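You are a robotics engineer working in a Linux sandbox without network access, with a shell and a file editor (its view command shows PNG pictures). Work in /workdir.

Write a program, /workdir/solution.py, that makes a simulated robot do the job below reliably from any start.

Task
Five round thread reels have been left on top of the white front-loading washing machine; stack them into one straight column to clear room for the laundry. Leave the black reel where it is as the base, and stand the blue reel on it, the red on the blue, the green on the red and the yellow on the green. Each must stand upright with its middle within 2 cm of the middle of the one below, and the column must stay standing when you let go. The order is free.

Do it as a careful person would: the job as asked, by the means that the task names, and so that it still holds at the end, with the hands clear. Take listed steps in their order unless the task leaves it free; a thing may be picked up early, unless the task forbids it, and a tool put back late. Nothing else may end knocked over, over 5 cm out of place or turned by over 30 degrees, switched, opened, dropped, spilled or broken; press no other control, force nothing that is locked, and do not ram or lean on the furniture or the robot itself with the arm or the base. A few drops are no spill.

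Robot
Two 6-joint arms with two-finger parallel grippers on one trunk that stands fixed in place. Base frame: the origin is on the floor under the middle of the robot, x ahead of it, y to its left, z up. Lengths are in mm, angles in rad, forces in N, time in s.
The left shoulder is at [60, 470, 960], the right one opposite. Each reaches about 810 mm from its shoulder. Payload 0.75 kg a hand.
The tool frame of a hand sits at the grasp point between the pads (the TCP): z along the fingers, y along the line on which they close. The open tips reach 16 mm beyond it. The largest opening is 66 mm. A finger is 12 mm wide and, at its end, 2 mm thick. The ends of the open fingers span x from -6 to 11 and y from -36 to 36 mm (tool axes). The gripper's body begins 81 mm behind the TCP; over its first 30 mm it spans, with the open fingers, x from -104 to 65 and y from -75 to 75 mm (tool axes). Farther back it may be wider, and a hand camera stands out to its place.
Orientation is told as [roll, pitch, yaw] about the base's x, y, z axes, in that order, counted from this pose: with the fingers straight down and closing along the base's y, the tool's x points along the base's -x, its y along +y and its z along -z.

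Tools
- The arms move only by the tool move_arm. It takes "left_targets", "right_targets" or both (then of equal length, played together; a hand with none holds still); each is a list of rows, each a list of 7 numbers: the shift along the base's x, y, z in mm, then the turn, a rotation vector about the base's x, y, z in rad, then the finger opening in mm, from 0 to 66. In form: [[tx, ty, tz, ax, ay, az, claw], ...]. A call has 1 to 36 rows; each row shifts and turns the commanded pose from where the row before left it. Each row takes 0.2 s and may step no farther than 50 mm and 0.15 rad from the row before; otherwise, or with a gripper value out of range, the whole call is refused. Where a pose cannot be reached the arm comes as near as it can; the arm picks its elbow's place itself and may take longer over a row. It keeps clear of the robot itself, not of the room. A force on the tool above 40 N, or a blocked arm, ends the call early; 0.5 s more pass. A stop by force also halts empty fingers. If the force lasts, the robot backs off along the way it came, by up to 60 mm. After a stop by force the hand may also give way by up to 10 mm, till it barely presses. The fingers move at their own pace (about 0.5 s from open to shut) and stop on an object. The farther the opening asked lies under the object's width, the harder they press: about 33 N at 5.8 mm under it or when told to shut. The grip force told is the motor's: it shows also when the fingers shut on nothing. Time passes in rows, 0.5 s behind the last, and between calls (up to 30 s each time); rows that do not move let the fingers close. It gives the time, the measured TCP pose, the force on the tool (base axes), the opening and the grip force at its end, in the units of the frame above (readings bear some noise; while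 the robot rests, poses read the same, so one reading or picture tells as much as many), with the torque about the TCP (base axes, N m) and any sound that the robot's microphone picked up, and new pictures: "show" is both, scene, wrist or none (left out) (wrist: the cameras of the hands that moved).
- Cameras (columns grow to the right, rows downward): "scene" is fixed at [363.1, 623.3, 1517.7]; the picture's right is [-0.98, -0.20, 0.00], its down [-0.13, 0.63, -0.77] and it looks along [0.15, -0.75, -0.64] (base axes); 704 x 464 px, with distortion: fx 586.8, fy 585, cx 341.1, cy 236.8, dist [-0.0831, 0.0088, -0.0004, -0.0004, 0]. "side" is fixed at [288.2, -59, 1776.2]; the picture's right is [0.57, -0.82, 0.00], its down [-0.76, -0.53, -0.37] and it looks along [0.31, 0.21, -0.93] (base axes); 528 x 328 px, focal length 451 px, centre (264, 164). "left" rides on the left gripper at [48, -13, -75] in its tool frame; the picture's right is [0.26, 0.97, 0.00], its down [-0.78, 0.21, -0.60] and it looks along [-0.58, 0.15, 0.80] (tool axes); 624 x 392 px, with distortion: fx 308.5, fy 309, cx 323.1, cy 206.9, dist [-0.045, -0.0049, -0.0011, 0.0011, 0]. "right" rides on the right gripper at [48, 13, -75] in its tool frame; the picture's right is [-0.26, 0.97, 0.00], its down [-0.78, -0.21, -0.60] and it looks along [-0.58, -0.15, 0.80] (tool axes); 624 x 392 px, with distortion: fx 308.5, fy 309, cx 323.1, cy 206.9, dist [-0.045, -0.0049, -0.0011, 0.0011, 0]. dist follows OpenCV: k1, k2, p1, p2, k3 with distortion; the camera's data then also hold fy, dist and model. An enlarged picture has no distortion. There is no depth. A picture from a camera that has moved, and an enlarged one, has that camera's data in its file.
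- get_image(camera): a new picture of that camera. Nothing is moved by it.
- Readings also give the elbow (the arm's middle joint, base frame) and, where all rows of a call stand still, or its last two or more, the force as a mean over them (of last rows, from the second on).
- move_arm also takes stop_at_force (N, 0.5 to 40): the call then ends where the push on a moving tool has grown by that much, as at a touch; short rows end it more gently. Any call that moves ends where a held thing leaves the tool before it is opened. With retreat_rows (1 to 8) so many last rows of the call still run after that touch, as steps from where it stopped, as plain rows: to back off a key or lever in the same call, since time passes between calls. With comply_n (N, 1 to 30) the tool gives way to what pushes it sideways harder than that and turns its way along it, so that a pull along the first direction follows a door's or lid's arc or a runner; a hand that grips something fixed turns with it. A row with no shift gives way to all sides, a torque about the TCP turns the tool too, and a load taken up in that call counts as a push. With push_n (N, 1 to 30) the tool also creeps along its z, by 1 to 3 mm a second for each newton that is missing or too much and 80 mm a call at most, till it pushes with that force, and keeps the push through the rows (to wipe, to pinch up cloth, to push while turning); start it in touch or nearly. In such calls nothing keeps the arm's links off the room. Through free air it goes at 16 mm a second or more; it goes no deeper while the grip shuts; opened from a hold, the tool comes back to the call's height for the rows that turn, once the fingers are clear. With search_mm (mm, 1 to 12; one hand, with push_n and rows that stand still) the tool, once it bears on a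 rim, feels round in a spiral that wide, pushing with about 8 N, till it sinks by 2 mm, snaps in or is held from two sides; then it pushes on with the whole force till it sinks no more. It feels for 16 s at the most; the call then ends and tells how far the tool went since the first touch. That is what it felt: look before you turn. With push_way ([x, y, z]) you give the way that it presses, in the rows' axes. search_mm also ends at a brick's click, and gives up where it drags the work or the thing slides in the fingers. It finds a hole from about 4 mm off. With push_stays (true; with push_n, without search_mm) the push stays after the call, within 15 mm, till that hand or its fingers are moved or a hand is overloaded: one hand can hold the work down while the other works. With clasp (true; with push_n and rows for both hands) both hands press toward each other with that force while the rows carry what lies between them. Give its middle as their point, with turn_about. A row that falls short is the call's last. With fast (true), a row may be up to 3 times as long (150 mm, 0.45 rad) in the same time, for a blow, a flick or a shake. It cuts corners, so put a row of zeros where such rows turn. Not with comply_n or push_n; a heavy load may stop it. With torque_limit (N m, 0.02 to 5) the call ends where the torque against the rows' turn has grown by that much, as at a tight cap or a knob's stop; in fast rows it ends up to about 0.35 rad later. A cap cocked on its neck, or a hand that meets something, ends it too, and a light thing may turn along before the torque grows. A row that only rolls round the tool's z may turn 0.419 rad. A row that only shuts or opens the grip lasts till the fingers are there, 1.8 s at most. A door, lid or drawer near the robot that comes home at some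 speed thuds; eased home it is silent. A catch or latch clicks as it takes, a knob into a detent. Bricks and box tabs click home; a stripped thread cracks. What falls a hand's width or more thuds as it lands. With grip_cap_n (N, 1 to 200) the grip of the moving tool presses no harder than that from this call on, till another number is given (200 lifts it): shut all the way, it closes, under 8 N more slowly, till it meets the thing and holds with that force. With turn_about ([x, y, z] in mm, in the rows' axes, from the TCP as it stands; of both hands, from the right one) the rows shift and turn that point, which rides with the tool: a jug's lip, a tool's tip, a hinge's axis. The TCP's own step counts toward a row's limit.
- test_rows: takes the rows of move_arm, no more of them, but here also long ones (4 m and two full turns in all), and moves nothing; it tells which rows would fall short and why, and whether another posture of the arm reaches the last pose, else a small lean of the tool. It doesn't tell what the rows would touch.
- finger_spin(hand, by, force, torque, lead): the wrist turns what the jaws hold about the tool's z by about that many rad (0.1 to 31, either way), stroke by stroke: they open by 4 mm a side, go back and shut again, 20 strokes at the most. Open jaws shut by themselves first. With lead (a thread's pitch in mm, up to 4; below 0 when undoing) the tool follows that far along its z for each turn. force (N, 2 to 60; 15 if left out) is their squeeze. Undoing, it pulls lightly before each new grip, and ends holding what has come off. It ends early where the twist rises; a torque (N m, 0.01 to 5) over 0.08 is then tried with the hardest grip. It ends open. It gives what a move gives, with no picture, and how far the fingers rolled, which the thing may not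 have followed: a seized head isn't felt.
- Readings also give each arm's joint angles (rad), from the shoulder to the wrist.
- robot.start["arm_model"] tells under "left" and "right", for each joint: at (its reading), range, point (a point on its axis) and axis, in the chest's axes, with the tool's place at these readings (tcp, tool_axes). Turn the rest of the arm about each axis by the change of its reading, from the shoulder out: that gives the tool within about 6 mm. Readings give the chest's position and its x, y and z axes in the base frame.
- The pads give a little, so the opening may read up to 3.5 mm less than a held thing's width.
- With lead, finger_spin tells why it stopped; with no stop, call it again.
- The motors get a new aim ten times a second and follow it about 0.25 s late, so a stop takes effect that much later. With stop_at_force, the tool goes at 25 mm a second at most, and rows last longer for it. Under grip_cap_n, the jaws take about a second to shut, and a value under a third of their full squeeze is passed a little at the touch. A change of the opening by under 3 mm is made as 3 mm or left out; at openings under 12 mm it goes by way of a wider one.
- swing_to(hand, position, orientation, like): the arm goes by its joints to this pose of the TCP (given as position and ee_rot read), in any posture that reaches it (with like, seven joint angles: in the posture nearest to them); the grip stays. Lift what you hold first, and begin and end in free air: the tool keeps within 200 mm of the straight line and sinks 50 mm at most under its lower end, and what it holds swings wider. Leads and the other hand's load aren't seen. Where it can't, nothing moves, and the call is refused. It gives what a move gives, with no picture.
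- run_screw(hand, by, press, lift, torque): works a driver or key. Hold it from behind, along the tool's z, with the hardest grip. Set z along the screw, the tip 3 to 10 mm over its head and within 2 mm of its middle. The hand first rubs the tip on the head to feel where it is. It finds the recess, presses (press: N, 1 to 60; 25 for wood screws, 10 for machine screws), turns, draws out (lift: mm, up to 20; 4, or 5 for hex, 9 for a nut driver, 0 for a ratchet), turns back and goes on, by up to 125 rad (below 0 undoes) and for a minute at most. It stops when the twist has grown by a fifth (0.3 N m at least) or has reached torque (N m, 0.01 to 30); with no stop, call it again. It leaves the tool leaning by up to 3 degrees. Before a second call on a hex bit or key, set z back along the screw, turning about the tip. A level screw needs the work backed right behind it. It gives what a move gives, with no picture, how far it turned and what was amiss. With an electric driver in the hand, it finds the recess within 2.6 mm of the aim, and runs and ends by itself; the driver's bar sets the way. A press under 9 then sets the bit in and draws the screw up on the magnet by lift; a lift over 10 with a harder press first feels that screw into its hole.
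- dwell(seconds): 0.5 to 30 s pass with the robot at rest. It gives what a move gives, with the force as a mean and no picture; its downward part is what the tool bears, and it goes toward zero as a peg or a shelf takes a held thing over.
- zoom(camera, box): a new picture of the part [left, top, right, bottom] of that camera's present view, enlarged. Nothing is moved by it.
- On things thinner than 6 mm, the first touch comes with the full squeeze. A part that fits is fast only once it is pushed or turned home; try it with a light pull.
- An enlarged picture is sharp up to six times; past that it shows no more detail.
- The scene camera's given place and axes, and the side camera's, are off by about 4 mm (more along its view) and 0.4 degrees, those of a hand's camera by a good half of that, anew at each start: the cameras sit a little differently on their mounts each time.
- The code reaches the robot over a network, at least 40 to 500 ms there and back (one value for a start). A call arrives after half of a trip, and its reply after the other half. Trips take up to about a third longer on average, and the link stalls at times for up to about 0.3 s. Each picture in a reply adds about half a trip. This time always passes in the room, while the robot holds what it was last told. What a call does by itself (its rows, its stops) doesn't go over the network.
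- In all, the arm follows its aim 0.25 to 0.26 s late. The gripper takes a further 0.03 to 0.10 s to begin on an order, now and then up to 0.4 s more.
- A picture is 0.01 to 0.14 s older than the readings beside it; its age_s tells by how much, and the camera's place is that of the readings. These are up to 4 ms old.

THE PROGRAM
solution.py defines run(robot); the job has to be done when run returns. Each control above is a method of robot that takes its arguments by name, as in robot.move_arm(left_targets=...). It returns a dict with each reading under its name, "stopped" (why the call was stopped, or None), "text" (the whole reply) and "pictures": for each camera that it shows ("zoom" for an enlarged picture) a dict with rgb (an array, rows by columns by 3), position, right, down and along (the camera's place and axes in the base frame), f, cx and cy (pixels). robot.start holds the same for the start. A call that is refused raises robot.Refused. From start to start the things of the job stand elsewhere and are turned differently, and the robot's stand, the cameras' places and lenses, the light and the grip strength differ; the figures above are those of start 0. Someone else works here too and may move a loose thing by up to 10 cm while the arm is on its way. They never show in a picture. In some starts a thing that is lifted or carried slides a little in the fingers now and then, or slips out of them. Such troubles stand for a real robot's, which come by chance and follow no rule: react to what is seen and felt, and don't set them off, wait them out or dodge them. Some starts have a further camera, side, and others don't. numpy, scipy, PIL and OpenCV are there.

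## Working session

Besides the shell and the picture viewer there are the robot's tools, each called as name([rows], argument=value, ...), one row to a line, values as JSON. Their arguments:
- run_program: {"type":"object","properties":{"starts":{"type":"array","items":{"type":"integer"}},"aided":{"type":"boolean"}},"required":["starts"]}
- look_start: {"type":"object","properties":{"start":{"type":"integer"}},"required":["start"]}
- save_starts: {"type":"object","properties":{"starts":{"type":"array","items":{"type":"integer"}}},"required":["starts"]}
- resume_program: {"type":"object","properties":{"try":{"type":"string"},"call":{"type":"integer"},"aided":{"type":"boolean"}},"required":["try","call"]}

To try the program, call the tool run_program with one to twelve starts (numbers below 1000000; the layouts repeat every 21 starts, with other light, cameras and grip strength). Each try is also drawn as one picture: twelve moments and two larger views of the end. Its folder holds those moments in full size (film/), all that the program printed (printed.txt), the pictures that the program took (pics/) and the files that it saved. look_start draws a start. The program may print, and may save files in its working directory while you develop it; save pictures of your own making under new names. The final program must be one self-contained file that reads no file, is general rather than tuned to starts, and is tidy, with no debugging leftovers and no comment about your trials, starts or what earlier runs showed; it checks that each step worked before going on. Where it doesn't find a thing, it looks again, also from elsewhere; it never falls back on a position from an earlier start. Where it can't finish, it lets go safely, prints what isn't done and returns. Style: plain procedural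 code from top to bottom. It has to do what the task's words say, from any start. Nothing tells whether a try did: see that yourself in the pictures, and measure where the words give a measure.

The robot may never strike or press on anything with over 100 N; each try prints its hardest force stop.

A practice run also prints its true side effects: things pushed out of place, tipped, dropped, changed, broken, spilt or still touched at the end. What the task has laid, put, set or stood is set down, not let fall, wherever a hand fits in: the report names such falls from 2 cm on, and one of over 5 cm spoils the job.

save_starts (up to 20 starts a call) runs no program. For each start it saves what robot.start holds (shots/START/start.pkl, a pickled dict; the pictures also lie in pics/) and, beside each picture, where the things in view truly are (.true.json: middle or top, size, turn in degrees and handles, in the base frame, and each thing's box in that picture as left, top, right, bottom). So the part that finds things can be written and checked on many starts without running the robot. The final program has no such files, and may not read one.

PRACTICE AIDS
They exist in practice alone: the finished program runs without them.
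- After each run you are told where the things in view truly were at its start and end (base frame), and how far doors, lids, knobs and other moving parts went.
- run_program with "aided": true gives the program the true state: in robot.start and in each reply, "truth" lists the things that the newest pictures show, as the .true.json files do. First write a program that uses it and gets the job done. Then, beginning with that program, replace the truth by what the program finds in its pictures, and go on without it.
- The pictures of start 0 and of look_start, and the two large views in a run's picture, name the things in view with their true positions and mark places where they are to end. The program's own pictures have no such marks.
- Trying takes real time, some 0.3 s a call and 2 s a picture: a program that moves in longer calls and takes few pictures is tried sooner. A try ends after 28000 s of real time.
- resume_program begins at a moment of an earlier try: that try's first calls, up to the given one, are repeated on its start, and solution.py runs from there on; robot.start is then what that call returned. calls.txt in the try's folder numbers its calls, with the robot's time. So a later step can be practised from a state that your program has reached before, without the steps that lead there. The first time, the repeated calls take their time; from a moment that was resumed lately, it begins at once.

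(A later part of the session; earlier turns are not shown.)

```bash
cd /workdir && wc -l src/*.py && cat src/1_head.py src/2_vision.py
```

```text
   70 src/1_head.py
  188 src/2_vision.py
  170 src/3_arm.py
  196 src/4_plan.py
  388 src/5_job.py
   84 src/debug.py
 1096 total
"""Stack five thread reels into one column: black (left in place), blue, red, green, yellow.

The fixed camera finds the reels. The hand's camera guides each grasp, and measures the held
reel against the one below while it is set down. Lengths are in mm, angles in rad.
"""
import itertools

import cv2
import numpy as np
from scipy.optimize import least_squares
from scipy.spatial import Delaunay
from scipy.spatial.transform import Rotation

ORDER = ("black", "blue", "red", "green", "yellow")
HUES = {"blue": (222, 20), "red": (358, 15), "green": (118, 30), "yellow": (46, 10), "cork": (30, 7)}

# A reel is a faceted roll of thread between two white flanges.
HEIGHT, FLANGE, THREAD, THREAD_HALF, FACETS = 55.0, 16.0, 14.4, 24.5, 14
CORK_RADIUS, CORK_HEIGHT = 14.0, 30.0

# The space in front of the robot in which things are sought.
SPACE_X, SPACE_Y, SPACE_Z = (300, 900), (-480, 480), (700, 1050)

# Joints: waist, shoulder, elbow, forearm roll, wrist bend, wrist spin. A joint starts to move
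# only once its command leads it, so commands are sent ahead by this band of friction.
FRICTION_BAND = np.array([7, 40, 14, 0, 7, 0]) * 1e-3
LEAD_LIMIT = np.array([40, 70, 70, 80, 60, 80]) * 1e-3
STRETCHED, ELBOW_STEP = 1.15, 0.14      # under this bend the elbow moves in steps, in turns with the shoulder

PITCHES = np.radians(np.arange(20, 56, 5))      # slants of the fingers below the level
SWINGS = np.radians(np.arange(-60, 61, 10))     # turns of the fingers off the arm's direction
OPEN_WIDE, OPEN_TO_PICK = 66.0, 58.0
HOVER = 8.0                                     # height over its place at which a reel is lined up
ROUNDS = 20                                     # tries at taking a reel, in all

UP = np.array([0.0, 0.0, 1.0])


class Setback(Exception):
    """A step did not work as planned; the robot backs off and looks again."""


# ---------------------------------------------------------------- geometry

def unit(vector):
    return vector / np.linalg.norm(vector, axis=-1, keepdims=True)


def heading(angle):
    return np.array([np.cos(angle), np.sin(angle), 0.0])


def rotation(vector):
    return Rotation.from_rotvec(vector).as_matrix()


def turn_between(start, end):
    """The smallest rotation that takes one unit vector to another."""
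    normal = np.cross(start, end)
    sine = np.linalg.norm(normal)
    return rotation(normal * np.arctan2(sine, start @ end) / max(sine, 1e-9))


def grid(*ranges):
    return np.stack(np.meshgrid(*ranges, indexing="ij"), -1).reshape(-1, len(ranges)).astype(float)


def ramp(value, zero, one):
    return np.clip((value - zero) / (one - zero), 0, 1)


# ---------------------------------------------------------------- pictures

def project(picture, points):
    """The pixels (column, row) of points in the base frame."""
    offset = points - picture["position"]
    depth = np.maximum(offset @ picture["along"], 1.0)
    x, y = offset @ picture["right"] / depth, offset @ picture["down"] / depth
    if picture.get("dist") is not None:
        k1, k2, p1, p2, k3 = picture["dist"][:5]
        r2 = np.minimum(x * x + y * y, 2.0)
        radial = 1 + r2 * (k1 + r2 * (k2 + r2 * k3))
        x, y = (x * radial + 2 * p1 * x * y + p2 * (r2 + 2 * x * x),
                y * radial + 2 * p2 * x * y + p1 * (r2 + 2 * y * y))
    focal_y = picture.get("fy") or picture["f"]
    return np.stack([picture["cx"] + picture["f"] * x, picture["cy"] + focal_y * y], -1) - 0.5


def in_view(image, pixels, margin=0):
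    return ((pixels >= margin) & (pixels <= np.array(image.shape[1::-1]) - 1 - margin)).all(-1)


def look_up(image, pixels):
    """The image's values at the nearest pixels."""
    index = np.clip(pixels + 0.5, 0, np.array(image.shape[1::-1]) - 1).astype(int)
    return image[index[..., 1], index[..., 0]]


def colour_mask(picture, colour):
    """How well each pixel has the colour, from 0 to 1, with the picture's pale parts taken as white."""
    smooth = np.exp(cv2.GaussianBlur(np.log(picture["rgb"].astype(np.float32) + 8), (0, 0), 0.7)) - 8
    pixels = smooth[::3, ::3].reshape(-1, 3)
    white = np.maximum(np.median(pixels[pixels.min(1) >= np.percentile(pixels.min(1), 80)], axis=0), 60)
    hue, saturation, brightness = cv2.split(cv2.cvtColor(np.maximum(smooth, 0) / white, cv2.COLOR_RGB2HSV))
    if colour == "black":
        return ramp(brightness, 0.42, 0.28) * ramp(saturation * brightness, 0.14, 0.08)
    if colour == "white":
        return ramp(brightness, 0.3, 0.45) * ramp(saturation, 0.35, 0.25)
    middle, width = HUES[colour]
    off = np.abs((hue - middle + 180) % 360 - 180)
    return (ramp(off, width + 8, width) * ramp(saturation, 0.22, 0.4)
            * ramp(saturation * brightness, 0.03, 0.07))


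def reel_points(eye, centres, axis, places, overhang=0.0):
    """Points given as (toward the eye, sideways, along the axis), for reels at these centres.
    With an overhang, they crowd into the part of the thread that the nearer flange does not hide."""
    sideways = unit(np.cross(axis, eye - centres))
    toward = np.cross(sideways, axis)
    slope = ((eye - centres) @ axis) / ((eye - centres) * toward).sum(-1)
    hidden = np.clip(overhang * slope[..., None], -30, 30)
    heights = places[:, 2] * (1 - np.abs(hidden) / (2 * THREAD_HALF)) - hidden / 2
    return (centres[..., None, :] + places[:, :1] * toward[..., None, :]
            + places[:, 1:2] * sideways[..., None, :] + heights[..., None] * axis)


def match_reels(picture, mask, centres, axis):
    """For each centre: how well a reel there has the colour inside its outline and not outside."""
    eye, arc = picture["position"], np.linspace(-0.9, 0.9, 5)
    inside = np.array([THREAD * heading(a) + h * UP for a in arc for h in np.linspace(-21, 21, 7)])
    outside = np.array([[0, side * 18, h] for side in (-1, 1) for h in np.linspace(-21, 21, 7)]
                       + [FLANGE * heading(a) + h * UP for a in arc for h in (-27, 27)])
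    scores = np.zeros(len(centres))
    pixels = project(picture, reel_points(eye, centres, axis, inside[[14, 17, 20]], 3.0))
    likely = np.flatnonzero((look_up(mask, pixels) * in_view(mask, pixels)).max(1) > 0.5)
    for places, overhang, sign in ((inside, 3.0, 1), (outside, 0.0, -1)):
        pixels = project(picture, reel_points(eye, centres[likely], axis, places, overhang))
        seen = in_view(mask, pixels)
        scores[likely] += sign * (look_up(mask, pixels) * seen).sum(1) / (seen.sum(1) + 1)
        likely = likely[scores[likely] > 0.3]
    return scores


def outline(eye, centre, axis, spin):
    """Points on the visible edge of a reel's thread, each with a neighbour along that edge
    and one outside of it. spin is the angle from the eye's direction to a corner of the facets."""
    count, facet = 24, 2 * np.pi / FACETS
    height = (eye - centre) @ axis
    distance = np.linalg.norm(eye - centre - height * axis)
    corners = spin + facet * np.arange(FACETS)
    bearings = np.sin(corners) / (distance - THREAD * np.cos(corners))
    along, arc = np.linspace(-22, 22, count), np.linspace(-1.1, 1.1, count)
    flats = np.cos(facet / 2) / np.cos((arc - spin) % facet - facet / 2)
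    points, tangents, outward = [], [], []
    for sign in (-1, 1):
        corner = corners[np.argmax(sign * bearings)]
        points.append(np.outer(along, UP) + THREAD * heading(corner))
        tangents.append(np.tile(UP, (count, 1)))
        outward.append(np.tile([0, sign, 0], (count, 1)))
        radius = flats * (FLANGE if sign * height > THREAD_HALF else THREAD)
        points.append(np.c_[radius * np.cos(arc), radius * np.sin(arc), np.full(count, sign * THREAD_HALF)])
        tangents.append(np.c_[-np.sin(arc), np.cos(arc), np.zeros(count)])
        outward.append(np.tile(sign * UP, (count, 1)))
    points = np.vstack(points)
    places = np.vstack([points, points + 0.3 * np.vstack(tangents), points + 0.3 * np.vstack(outward)])
    overhang = np.tile(np.repeat([7.0, 0.0], count), 6) * (abs(height) > THREAD_HALF)
    return reel_points(eye, centre, axis, places, overhang).reshape(3, -1, 3)


def find_edges(picture, mask, shape, reach):
    """Where the colour ends, within reach pixels across the outline: pixels, normals, which were found."""
    pixels, ahead, outside = project(picture, shape)
    normals = unit((ahead - pixels)[:, ::-1] * [1, -1])
    normals *= np.sign((normals * (outside - pixels)).sum(1, keepdims=True))
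    steps = np.arange(-np.ceil(reach) - 4, np.ceil(reach) + 4.1, 0.5)
    probes = (pixels[:, None] + steps[:, None] * normals[:, None]).astype(np.float32)
    colours, inside = (cv2.remap(image.astype(np.float32), probes, None, cv2.INTER_LINEAR,
                                 borderMode=cv2.BORDER_REPLICATE) for image in (picture["rgb"], mask))
    contrast = np.linalg.norm(colours[:, 4:] - colours[:, :-4], axis=2)
    ends = np.maximum(inside[:, :-16], inside[:, 4:-12]) - np.minimum(inside[:, 16:], inside[:, 12:-4])
    rows, best = np.arange(len(pixels)), (contrast[:, 6:-6] * np.clip(2 * ends, 0, 1)).argmax(1)
    before, peak, after = (contrast[rows, best + k] for k in (5, 6, 7))
    nudge = np.clip(0.25 * (before - after) / np.minimum(before - 2 * peak + after, -1e-6), -0.5, 0.5)
    edges = pixels + (steps[best + 8] + nudge)[:, None] * normals
    return edges, normals, in_view(mask, edges, 3) & (ends[rows, best] > 0.3) & (peak > 12)


def fit_reel(picture, mask, start, axis, expected, spread, tilt_spread):
    """Fit the reel's outline to the picture, beginning at start. What the picture leaves open is
    taken from the expected centre and the given axis, within the spreads.
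    Gives the centre, the axis, the share of the visible outline that fits and the share that is visible."""
    eye = picture["position"]
    scale = picture["f"] / max((start - eye) @ picture["along"], 30)
    sideways = unit(np.cross(axis, eye - start))
    tilts = np.array([sideways, np.cross(sideways, axis)])

    def shape(state):
        return outline(eye, state[:3], unit(axis + state[3:5] @ tilts), state[5])

    def misses(state, edges, normals, found, softness):
        miss = ((project(picture, shape(state)[0]) - edges) * normals).sum(1)[found] / softness
        return np.r_[np.sign(miss) * np.sqrt(np.log1p(miss ** 2)) * min(softness, 0.7),
                     (state[:3] - expected) / spread, state[3:5] / tilt_spread]

    def solve(state, edge_data, softness):
        return least_squares(misses, state, args=(*edge_data, softness), max_nfev=12,
                             x_scale=[1, 1, 1, 0.02, 0.02, 0.1], diff_step=1e-6)

    state = np.r_[start, 0, 0, 0.1]
    for reach in (5.0, 2.5, 1.2):
        edge_data = find_edges(picture, mask, shape(state), max(reach * scale, 2))
        state = solve(state, edge_data, max(0.3 * reach * scale, 0.6)).x
    edge_data = find_edges(picture, mask, shape(state), max(0.8 * scale, 2))
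    spins = 0.05 + np.arange(4) * np.pi / (2 * FACETS)
    state = min((solve(np.r_[state[:5], spin], edge_data, 0.5) for spin in spins), key=lambda s: s.cost).x
    edges, normals, found = find_edges(picture, mask, shape(state), max(1.5 * scale, 3))
    pixels = project(picture, shape(state)[0])
    visible = in_view(mask, pixels, 3)
    fits = found & (np.abs(((pixels - edges) * normals).sum(1)) < max(0.3 * scale, 0.7))
    return state[:3], unit(axis + state[3:5] @ tilts), fits.sum() / max(visible.sum(), 16), visible.mean()


def reel_candidates(picture, colour, heights, axes, step):
    """The few places, at these heights and with these axes, that look most like the reel."""
    mask = colour_mask(picture, colour)
    centres = grid(np.arange(*SPACE_X, step), np.arange(*SPACE_Y, step), heights)
    pixels = project(picture, centres)
    near = cv2.dilate(mask, np.ones((21, 21), np.uint8))
    centres = centres[in_view(mask, pixels) & (look_up(near, pixels) > 0.5)]
    if not len(centres):
        return []
    pixels = project(picture, centres)
    scores = np.array([match_reels(picture, mask, centres, axis) for axis in axes])
    candidates = []
    while scores.max() > 0.4 and len(candidates) < 3:
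        which, best = np.unravel_index(scores.argmax(), scores.shape)
        candidates.append((scores[which, best], centres[best], axes[which]))
        size = picture["f"] * HEIGHT / np.linalg.norm(centres[best] - picture["position"])
        scores[:, np.linalg.norm(pixels - pixels[best], axis=1) < 0.6 * size] = 0
    return candidates


def cork_in(picture, top, others):
    """The middle of the cork that stands on the white top, or None. others: middles of things that are not it."""
    mask, white = colour_mask(picture, "cork"), colour_mask(picture, "white")
    centres = grid(np.arange(*SPACE_X, 3), np.arange(*SPACE_Y, 3), [top + CORK_HEIGHT / 2])
    pixels = project(picture, centres)
    centres = centres[in_view(mask, pixels) & (look_up(mask, pixels) > 0.5)]
    for other in others:
        sight_line = unit(other - picture["position"])
        centres = centres[np.linalg.norm(np.cross(centres - other, sight_line), axis=1) > 36]
    ring = np.array([np.cos(a) * picture["right"] + np.sin(a) * picture["down"]
                     for a in np.linspace(0, 2 * np.pi, 12, endpoint=False)])
    inner, outer = (project(picture, centres[:, None] + radius * ring) for radius in (7, 22))
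    scores = look_up(mask, inner).mean(1) - look_up(mask, outer).mean(1)
    scores *= look_up(white, outer).mean(1) > 0.45
    return centres[scores.argmax()] if len(scores) and scores.max() > 0.8 else None
```

```bash
cd /workdir && cat src/3_arm.py src/4_plan.py
```

```text
# ---------------------------------------------------------------- arms
# A pose is (position, rotation matrix) of the TCP. The arm reads its pose some millimetres and
# degrees off; "shift" and "tilt" take a reading to the room, as the hand's camera last found them.

def new_arm(start, name):
    model = start["arm_model"][name]
    shoulder, elbow, wrist = (np.array(model["point"][i]) for i in (1, 3, 5))
    arm = {"name": name, "shoulder": shoulder + start["chest position"],
           "upper": np.linalg.norm(elbow - shoulder), "fore": np.linalg.norm(wrist - elbow),
           "hand": np.linalg.norm(model["tcp"] - wrist), "joints": np.zeros(6),
           "shift": np.zeros(3), "tilt": np.eye(3), "grip": OPEN_WIDE, "held": None, "away": False,
           "lead": np.zeros(6), "band": FRICTION_BAND.copy(), "way": np.zeros(6)}
    take_reading(arm, start)
    arm["home"] = arm["aim"] = arm["read"]
    return arm


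def take_reading(arm, reply):
    name = arm["name"]
    turn = Rotation.from_euler("xyz", reply[name + "_ee_rot"]).as_matrix() @ np.diag([-1.0, 1.0, -1.0])
    arm["read"] = (np.array(reply[name + "_position"]), turn)
    arm["joints"] = joints_for(arm, arm["read"], arm["joints"])
    arm["opening"] = reply[name + "_opening"]


def in_room(arm, pose):
    return pose[0] + arm["shift"], arm["tilt"] @ pose[1]


def as_read(arm, pose):
    return pose[0] - arm["shift"], arm["tilt"].T @ pose[1]


def hand_pose(arm):
    return in_room(arm, arm["read"])


def spare_reach(arm, pose):
    """How much farther the wrist could be from the shoulder at this read pose."""
    return arm["upper"] + arm["fore"] - np.linalg.norm(pose[0] - arm["hand"] * pose[1][:, 2] - arm["shoulder"])


def forearm_frame(joints):
    return Rotation.from_euler("ZY", [joints[0], joints[2] - joints[1]]).as_matrix()


def joints_for(arm, pose, near):
    """The joint angles for a read pose, elbow up, with the wrist turned as little as may be."""
    upper, fore = arm["upper"], arm["fore"]
    wrist = pose[0] - arm["hand"] * pose[1][:, 2] - arm["shoulder"]
    distance = np.clip(np.linalg.norm(wrist), 100, upper + fore - 2)
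    elbow = np.arccos((distance ** 2 - upper ** 2 - fore ** 2) / (2 * upper * fore))
    rise = np.arcsin(unit(wrist)[2]) + np.arcsin(fore * np.sin(elbow) / distance)
    base = np.array([np.arctan2(wrist[1], wrist[0]), rise, elbow])
    x, y, z = (forearm_frame(base).T @ pose[1]).T
    angles = np.array([np.arctan2(z[1], -z[2]), np.arccos(np.clip(z[0], -1, 1)), np.arctan2(y[0], -x[0])])
    both = (np.array([angles, angles * [1, -1, 1] + [np.pi, 0, np.pi]]) + np.pi) % (2 * np.pi) - np.pi
    return np.r_[base, both[np.argmin(np.abs(both[:, 0] - near[3] / 2))]]


def elbow_at(arm, joints):
    return arm["shoulder"] + arm["upper"] * (np.cos(joints[1]) * heading(joints[0]) + np.sin(joints[1]) * UP)


def pose_at(arm, joints):
    """The read pose at these joint angles."""
    forearm = forearm_frame(joints)
    hand = forearm @ Rotation.from_euler("XYX", joints[3:]).as_matrix()
    return (elbow_at(arm, joints) + arm["fore"] * forearm[:, 0] + arm["hand"] * hand[:, 0],
            hand[:, ::-1] * [-1, 1, 1])


def rows_to(arm, pose):
    """The rows that take the commanded pose to this read pose."""
    shift = pose[0] - arm["aim"][0]
    turn = Rotation.from_matrix(pose[1] @ arm["aim"][1].T).as_rotvec()
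    count = int(max(np.linalg.norm(shift) / 48, np.linalg.norm(turn) / 0.145)) + 1
    arm["aim"] = pose
    return [[*map(float, np.r_[shift, turn] / count), arm["grip"]]] * count


def send(robot, arm, rows):
    """Play the rows, and see that they ran through and that a held reel is still there."""
    arm["away"] = True
    for first in range(0, len(rows), 36):
        reply = robot.move_arm(**{arm["name"] + "_targets": rows[first:first + 36]})
        take_reading(arm, reply)
        if reply["stopped"]:
            arm["aim"] = arm["read"]
        if arm["held"] and arm["opening"] < THREAD:
            colour, arm["held"] = arm["held"]["colour"], None
            raise Setback(f"the {colour} reel slipped out of the fingers")
        if reply["stopped"]:
            raise Setback(f"the {arm['name']} arm was stopped: {reply['stopped']}")


def set_grip(robot, arm, opening):
    arm["grip"] = float(opening)
    send(robot, arm, rows_to(arm, arm["aim"]) * 2)


def stages(arm, joints, goal):
    """The joint angles by which to reach the goal. When a stretched arm draws in or reaches out,
    the friction of shoulder and elbow adds up to a force reading near the limit.
    There they move in turns, the one that raises the hand first."""
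    change = goal - joints
    if change[1] * change[2] <= 0 or min(joints[2], goal[2]) > STRETCHED:
        return [goal]
    border = np.clip((STRETCHED - joints[2]) / change[2], 0, 1)
    first, last, lowering = (0, border, 2) if change[2] > 0 else (border, 1, 1)
    count = 1 + int((last - first) * min(2 * abs(change[1]), abs(change[2])) / ELBOW_STEP)
    marks = joints + np.outer(np.linspace(first, last, count + 1), change)
    found = [marks[0]] if first > 0 else []
    for start, end in zip(marks, marks[1:]):
        position, leaning = pose_at(arm, np.where(np.arange(6) == lowering, start, end))
        turn = pose_at(arm, end)[1]
        found += [joints_for(arm, (position + arm["hand"] * (turn - leaning)[:, 2], turn), end), end]
    return found + [goal] if last < 1 else found


def move(robot, arm, poses, pace=14.0):
    """Go through the poses by the joints, pace mm a row, easing into each and leading the friction."""
    rows, joints, ways, turned_back = [], arm["joints"], arm["way"], np.zeros(6, bool)
    moved = np.zeros(6, bool)
    for pose in poses:
        for goal in stages(arm, joints, joints_for(arm, as_read(arm, pose), joints)):
            change = goal - joints
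            way = np.sign(change) * (np.abs(change) > 0.0007)
            lead = arm["lead"] + way * arm["band"] / 2
            distance = np.linalg.norm(pose_at(arm, goal)[0] - pose_at(arm, joints)[0])
            count = 2 + int(max(distance / pace, np.abs(change).max() / (0.005 * pace)))
            for share in (1 - np.cos(np.linspace(0, np.pi, count + 1))) / 2:
                rows += rows_to(arm, pose_at(arm, joints + share * change + lead))
            turned_back = np.where(way, (way * arm["way"] < 0) & (distance < 60), turned_back)
            joints, ways, moved = goal, np.where(way, way, ways), moved | (way != 0)
    before = arm["joints"]
    send(robot, arm, rows)

    # What the joints fell short by corrects the lead, or the band after a short move back.
    short = (joints - arm["joints"]) * moved
    if abs(joints[4]) < 0.25:
        short[[3, 5]] = 0
    turned_back &= np.abs(arm["joints"] - before) > 0.004
    band = np.clip(arm["band"] + turned_back * ways * short * 0.6, 0.7 * FRICTION_BAND, 1.4 * FRICTION_BAND)
    arm["lead"] = np.clip(arm["lead"] + short - ways * (band - arm["band"]) / 2, -LEAD_LIMIT, LEAD_LIMIT)
    arm["band"], arm["way"] = band, ways


def settle(robot, arm, pose, within):
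    """Move to the pose, and again while the reading is not within so many mm of it (in height, twice that)."""
    if spare_reach(arm, as_read(arm, pose)) < 2:
        raise Setback(f"the {arm['name']} arm does not reach that far")
    for _ in range(4):
        move(robot, arm, [pose], pace=8.0)
        if np.linalg.norm((hand_pose(arm)[0] - pose[0]) * [1, 1, 0.5]) < within:
            return


def hand_picture(robot, arm):
    """A new picture of the hand's camera, with the camera's place in the room."""
    reply = robot.get_image(camera=arm["name"])
    picture = dict(reply["pictures"][arm["name"]])
    if arm["name"] + "_position" in reply:
        take_reading(arm, reply)
    picture["position"] = hand_pose(arm)[0] + arm["tilt"] @ (picture["position"] - arm["read"][0])
    for key in ("right", "down", "along"):
        picture[key] = arm["tilt"] @ picture[key]
    return picture


# ---------------------------------------------------------------- planning

def hand_shape(opening):
    """Points on the fingers, their rail, the camera, its mount and the wrist, in the tool frame."""
    points = []
    for back, side in itertools.product(np.linspace(0, 96, 13), (-1, 1)):
        low, high, thick = max(-6 - 0.3 * back, -28), min(11 + 0.23 * back, 28), min(2 + 0.33 * back, 24)
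        points += [[x, side * (opening / 2 + y), 16 - back]
                   for x, y in ((low, 0), (high, 0), (low, thick), (high, thick), ((low + high) / 2, thick))]
    points += [[x, y, z] for x, z in ((45, -72), (56, -76), (65, -88), (56, -100)) for y in (-24, 0, 24)]
    return np.vstack([points, grid((-28, 28), np.linspace(-75, 75, 11), (-81, -110)),
                      grid((-55, -104), (-24, 0, 24), (-104, -148)),
                      grid((-38, 0, 38), (-38, 0, 38), (-140, -170, -200))])


def reel_shape(centre, axis):
    """Points round a reel."""
    around = np.array([FLANGE * heading(a) + h * UP for a in np.arange(12) * np.pi / 6
                       for h in (-HEIGHT / 2, 0, HEIGHT / 2)])
    return centre + around @ turn_between(UP, axis).T


def obstacles(room, arm, without=None):
    """What the arm has to keep clear of, as upright cylinders (x, y, radius, top)."""
    found = [[*cork[:2], radius, room["top"] + CORK_HEIGHT] for cork, radius in room["corks"] or ()]
    found += [[*hand_pose(other)[0][:2], 80, np.inf] for other in room["arms"] if other is not arm]
    for colour, (centre, axis) in room["reels"].items():
        if colour != without:
            rise = HEIGHT / 2 * abs(axis[2]) + FLANGE * np.hypot(*axis[:2])
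            found += [[*(centre + h * axis)[:2], FLANGE, centre[2] + rise] for h in (-22, 0, 22)]
    return np.array(found)


def clearance(arm, joints, shape, things, top):
    """The least distance of the hand and forearm from the things; nearness to the top counts less."""
    position, turn = in_room(arm, pose_at(arm, joints))
    forearm = np.linspace(position - arm["hand"] * turn[:, 2], elbow_at(arm, joints) + arm["shift"], 10)
    points = np.vstack([position + shape @ turn.T, forearm])
    beside = np.linalg.norm(points[:, None, :2] - things[:, :2], axis=2) - things[:, 2]
    above = points[:, None, 2] - things[:, 3]
    gaps = np.where((beside > 0) & (above > 0), np.hypot(beside, above), np.maximum(beside, above)).min(1)
    gaps[-len(forearm):] -= 40
    return min(gaps.min(), 3 * (points[:, 2].min() - top))


def rate(arm, poses, shape, things, top):
    """How good a way through these poses is; -inf where it is out of reach or not clear."""
    spare = min(spare_reach(arm, as_read(arm, pose)) for pose in poses)
    if spare < 8:
        return -np.inf
    path = [np.zeros(6)]
    for pose in poses:
        path.append(joints_for(arm, as_read(arm, pose), path[-1]))
    path = np.array(path[1:])
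    if np.abs(path[:, [3, 5]]).max() > 2.9 or np.abs(path[:, 4]).max() > 1.8 or np.ptp(path[:, 5]) > np.pi:
        return -np.inf
    gap = min(clearance(arm, joints, shape, things, top) for joints in np.vstack([path, (path[1:] + path[:-1]) / 2]))
    if gap < 2:
        return -np.inf
    stretch_cost = 0.2 * max(45 - spare, 0) + 0.4 * max(20 - spare, 0)
    return min(gap, 24) - stretch_cost - 25 * max(0.3 - np.abs(path[-2:, 4]).min(), 0)


def grip_turn(axis, way, pitch):
    """The hand's rotation at a reel: the fingers come along way, slanted toward the reel's foot."""
    z = np.cos(pitch) * way - np.sin(pitch) * axis
    x = -np.sin(pitch) * way - np.cos(pitch) * axis
    return np.column_stack([x, np.cross(z, x), z])


def bearing(arm, point):
    return np.arctan2(*(point - arm["shoulder"])[1::-1])


def is_upright(reel):
    return abs(reel[1][2]) > 0.95


def grip_rise(pitch):
    """How far above the reel's middle it is gripped, so that the camera stays off the top."""
    return max(0.5, 65 * np.cos(pitch) - 88 * np.sin(pitch) + 12 - HEIGHT / 2)


def pick_poses(reel, axis, way, pitch):
    """From the first look at a reel to the grasp."""
    turn = grip_turn(axis, way, pitch)
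    if is_upright(reel):
        grasp, look = reel[0] + grip_rise(pitch) * axis, grip_turn(axis, way, max(pitch, np.radians(48)))
    else:
        grasp, look = reel[0] - (6 + 28 * abs(turn[2, 1])) * way, turn
    return [(grasp - 140 * look[:, 2] + 12 * look[:, 0], look)] + [(grasp - back * turn[:, 2], turn) for back in (65, 25, 0)]


def best_pick(room, arm, colour, reel, pitch):
    """The best rating and poses for taking the reel at this pitch."""
    things, shape = obstacles(room, arm, colour), hand_shape(OPEN_TO_PICK)
    if is_upright(reel):
        ways = [(UP, heading(bearing(arm, reel[0]) + swing), 3 * abs(swing)) for swing in SWINGS]
    else:
        down = unit(reel[1] * reel[1][2] - UP)
        ways = [(sign * reel[1], rotation(roll * reel[1]) @ down, 12 * abs(roll))
                for sign in (-1, 1) for roll in np.linspace(-0.4, 0.4, 7)]
    options = [(pick_poses(reel, axis, way, pitch), cost) for axis, way, cost in ways]
    return max(((rate(arm, poses, shape, things, room["top"]) - cost, poses) for poses, cost in options),
               key=lambda option: option[0])


def place_pose(held, target, way, back, lift):
    """The hand's pose with the held reel upright, so far behind and above its target."""
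    turn = grip_turn(UP, way, np.arcsin(-held["axis"][2]))
    turn = turn_between(turn @ held["axis"], UP) @ turn
    return target - turn @ held["centre"] - back * way + lift * UP, turn


def place_poses(held, target, way):
    """From the first look at the target to just above it, along a line that keeps in view
    what lies under the held reel."""
    pitch = np.arcsin(-held["axis"][2])
    look_pitch = np.clip(pitch, np.radians(38), np.radians(50))
    position, turn = place_pose(held, target, way, 100, 42 + 200 * (look_pitch - np.radians(38)))
    look = (position, rotation((look_pitch - pitch) * np.cross(UP, way)) @ turn)
    return [look] + [place_pose(held, target, way, back, HOVER + back * np.tan(pitch - 0.12)) for back in (35, 12, 0)]


def best_place(room, arm, held, target):
    """The best rating and direction of approach for standing the held reel at the target."""
    things, shape = obstacles(room, arm, held["colour"]), hand_shape(OPEN_TO_PICK)
    things = things[np.linalg.norm(things[:, :2] - target[:2], axis=1) > 15]
    options = [(heading(bearing(arm, target) + swing), 3 * abs(swing)) for swing in SWINGS]
    return max(((rate(arm, place_poses(held, target, way), shape, things, room["top"]) - cost, way)
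                for way, cost in options), key=lambda option: option[0])


def best_carry(room, arm, colour, reel, target):
    """The best rating and pick poses for one arm to take the reel to the target."""
    best = (-np.inf, None)
    for pitch in PITCHES:
        pick_rating, poses = best_pick(room, arm, colour, reel, pitch)
        pitch_cost = 14 * abs(pitch - np.radians(46))
        if pick_rating - pitch_cost > best[0]:
            axis = np.array([-np.cos(pitch), 0, -np.sin(pitch)])
            held = {"colour": colour, "axis": axis, "centre": -grip_rise(pitch) * axis}
            rating = min(pick_rating, best_place(room, arm, held, target)[0]) - pitch_cost
            best = max(best, (rating, poses), key=lambda option: option[0])
    return best


def free_spots(room, colour):
    """Free places on the top, among where the reels stood at first, the easiest for both arms first."""
    spots = grid(np.arange(*SPACE_X, 15), np.arange(*SPACE_Y, 15), [room["top"] + HEIGHT / 2])
    spots = spots[room["ground"].find_simplex(spots[:, :2]) >= 0]
    things = obstacles(room, room["arms"][0], colour)
    free = (np.linalg.norm(spots[:, None, :2] - things[:, :2], axis=2) - things[:, 2]).min(1)
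    far = np.max([np.linalg.norm(spots - arm["shoulder"], axis=1) for arm in room["arms"]], axis=0)
    chosen = []
    for spot in spots[np.argsort(far - 3 * np.minimum(free, 90))]:
        if all(np.linalg.norm(spot - other) > 35 for other in chosen):
            chosen.append(spot)
    return chosen[:6]


def plan_carry(room, colour, target):
    """Which arm takes the reel, how, and to where: the target, or a free spot for the other arm to go on from."""
    reel = room["reels"][colour]
    plans = [(*best_carry(room, arm, colour, reel, target), arm, target) for arm in room["arms"]]
    if max(plan[0] for plan in plans) < 10:
        for spot in free_spots(room, colour):
            onward = max(best_carry(room, arm, colour, (spot, UP), target)[0] for arm in room["arms"])
            for arm in room["arms"] if onward > -np.inf else ():
                rating, poses = best_carry(room, arm, colour, reel, spot)
                plans.append((min(rating, onward) - 7, poses, arm, spot))
    rating, poses, arm, goal = max(plans, key=lambda plan: plan[0])
    if rating == -np.inf:
        raise Setback(f"no clear grasp reaches the {colour} reel")
    return arm, poses, goal


def travel(robot, room, arm, pose):
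    """Go to a pose by the shortest clear way, drawing the hand in and up on the way where needed."""
    things, shape, held = obstacles(room, arm), hand_shape(arm["grip"]), arm["held"]
    if held:
        shape = np.vstack([shape, reel_shape(held["centre"], held["axis"])])
    start, routes = hand_pose(arm), []
    for inward, lift in itertools.product((0, 60, 120, 180), (0, 50, 100)):
        ends = [(p - inward * heading(bearing(arm, p)) + lift * UP, turn) for p, turn in (start, pose)]
        for vias in ([], ends[:1], ends[1:], ends)[slice(1, 4) if inward or lift else slice(1)]:
            if any(not 8 < spare_reach(arm, as_read(arm, via)) < 380 for via in vias):
                continue
            path = [arm["joints"]]
            for step in vias + [pose]:
                path += list(np.linspace(path[-1], joints_for(arm, as_read(arm, step), path[-1]), 11)[1:])
            gaps = [clearance(arm, joints, shape, things, room["top"]) for joints in path]
            routes.append((min(min(gaps), 40) - 0.005 * (inward + lift + 30) * len(vias), vias))
    move(robot, arm, max(routes, key=lambda route: route[0])[1] + [pose], pace=20.0)
```

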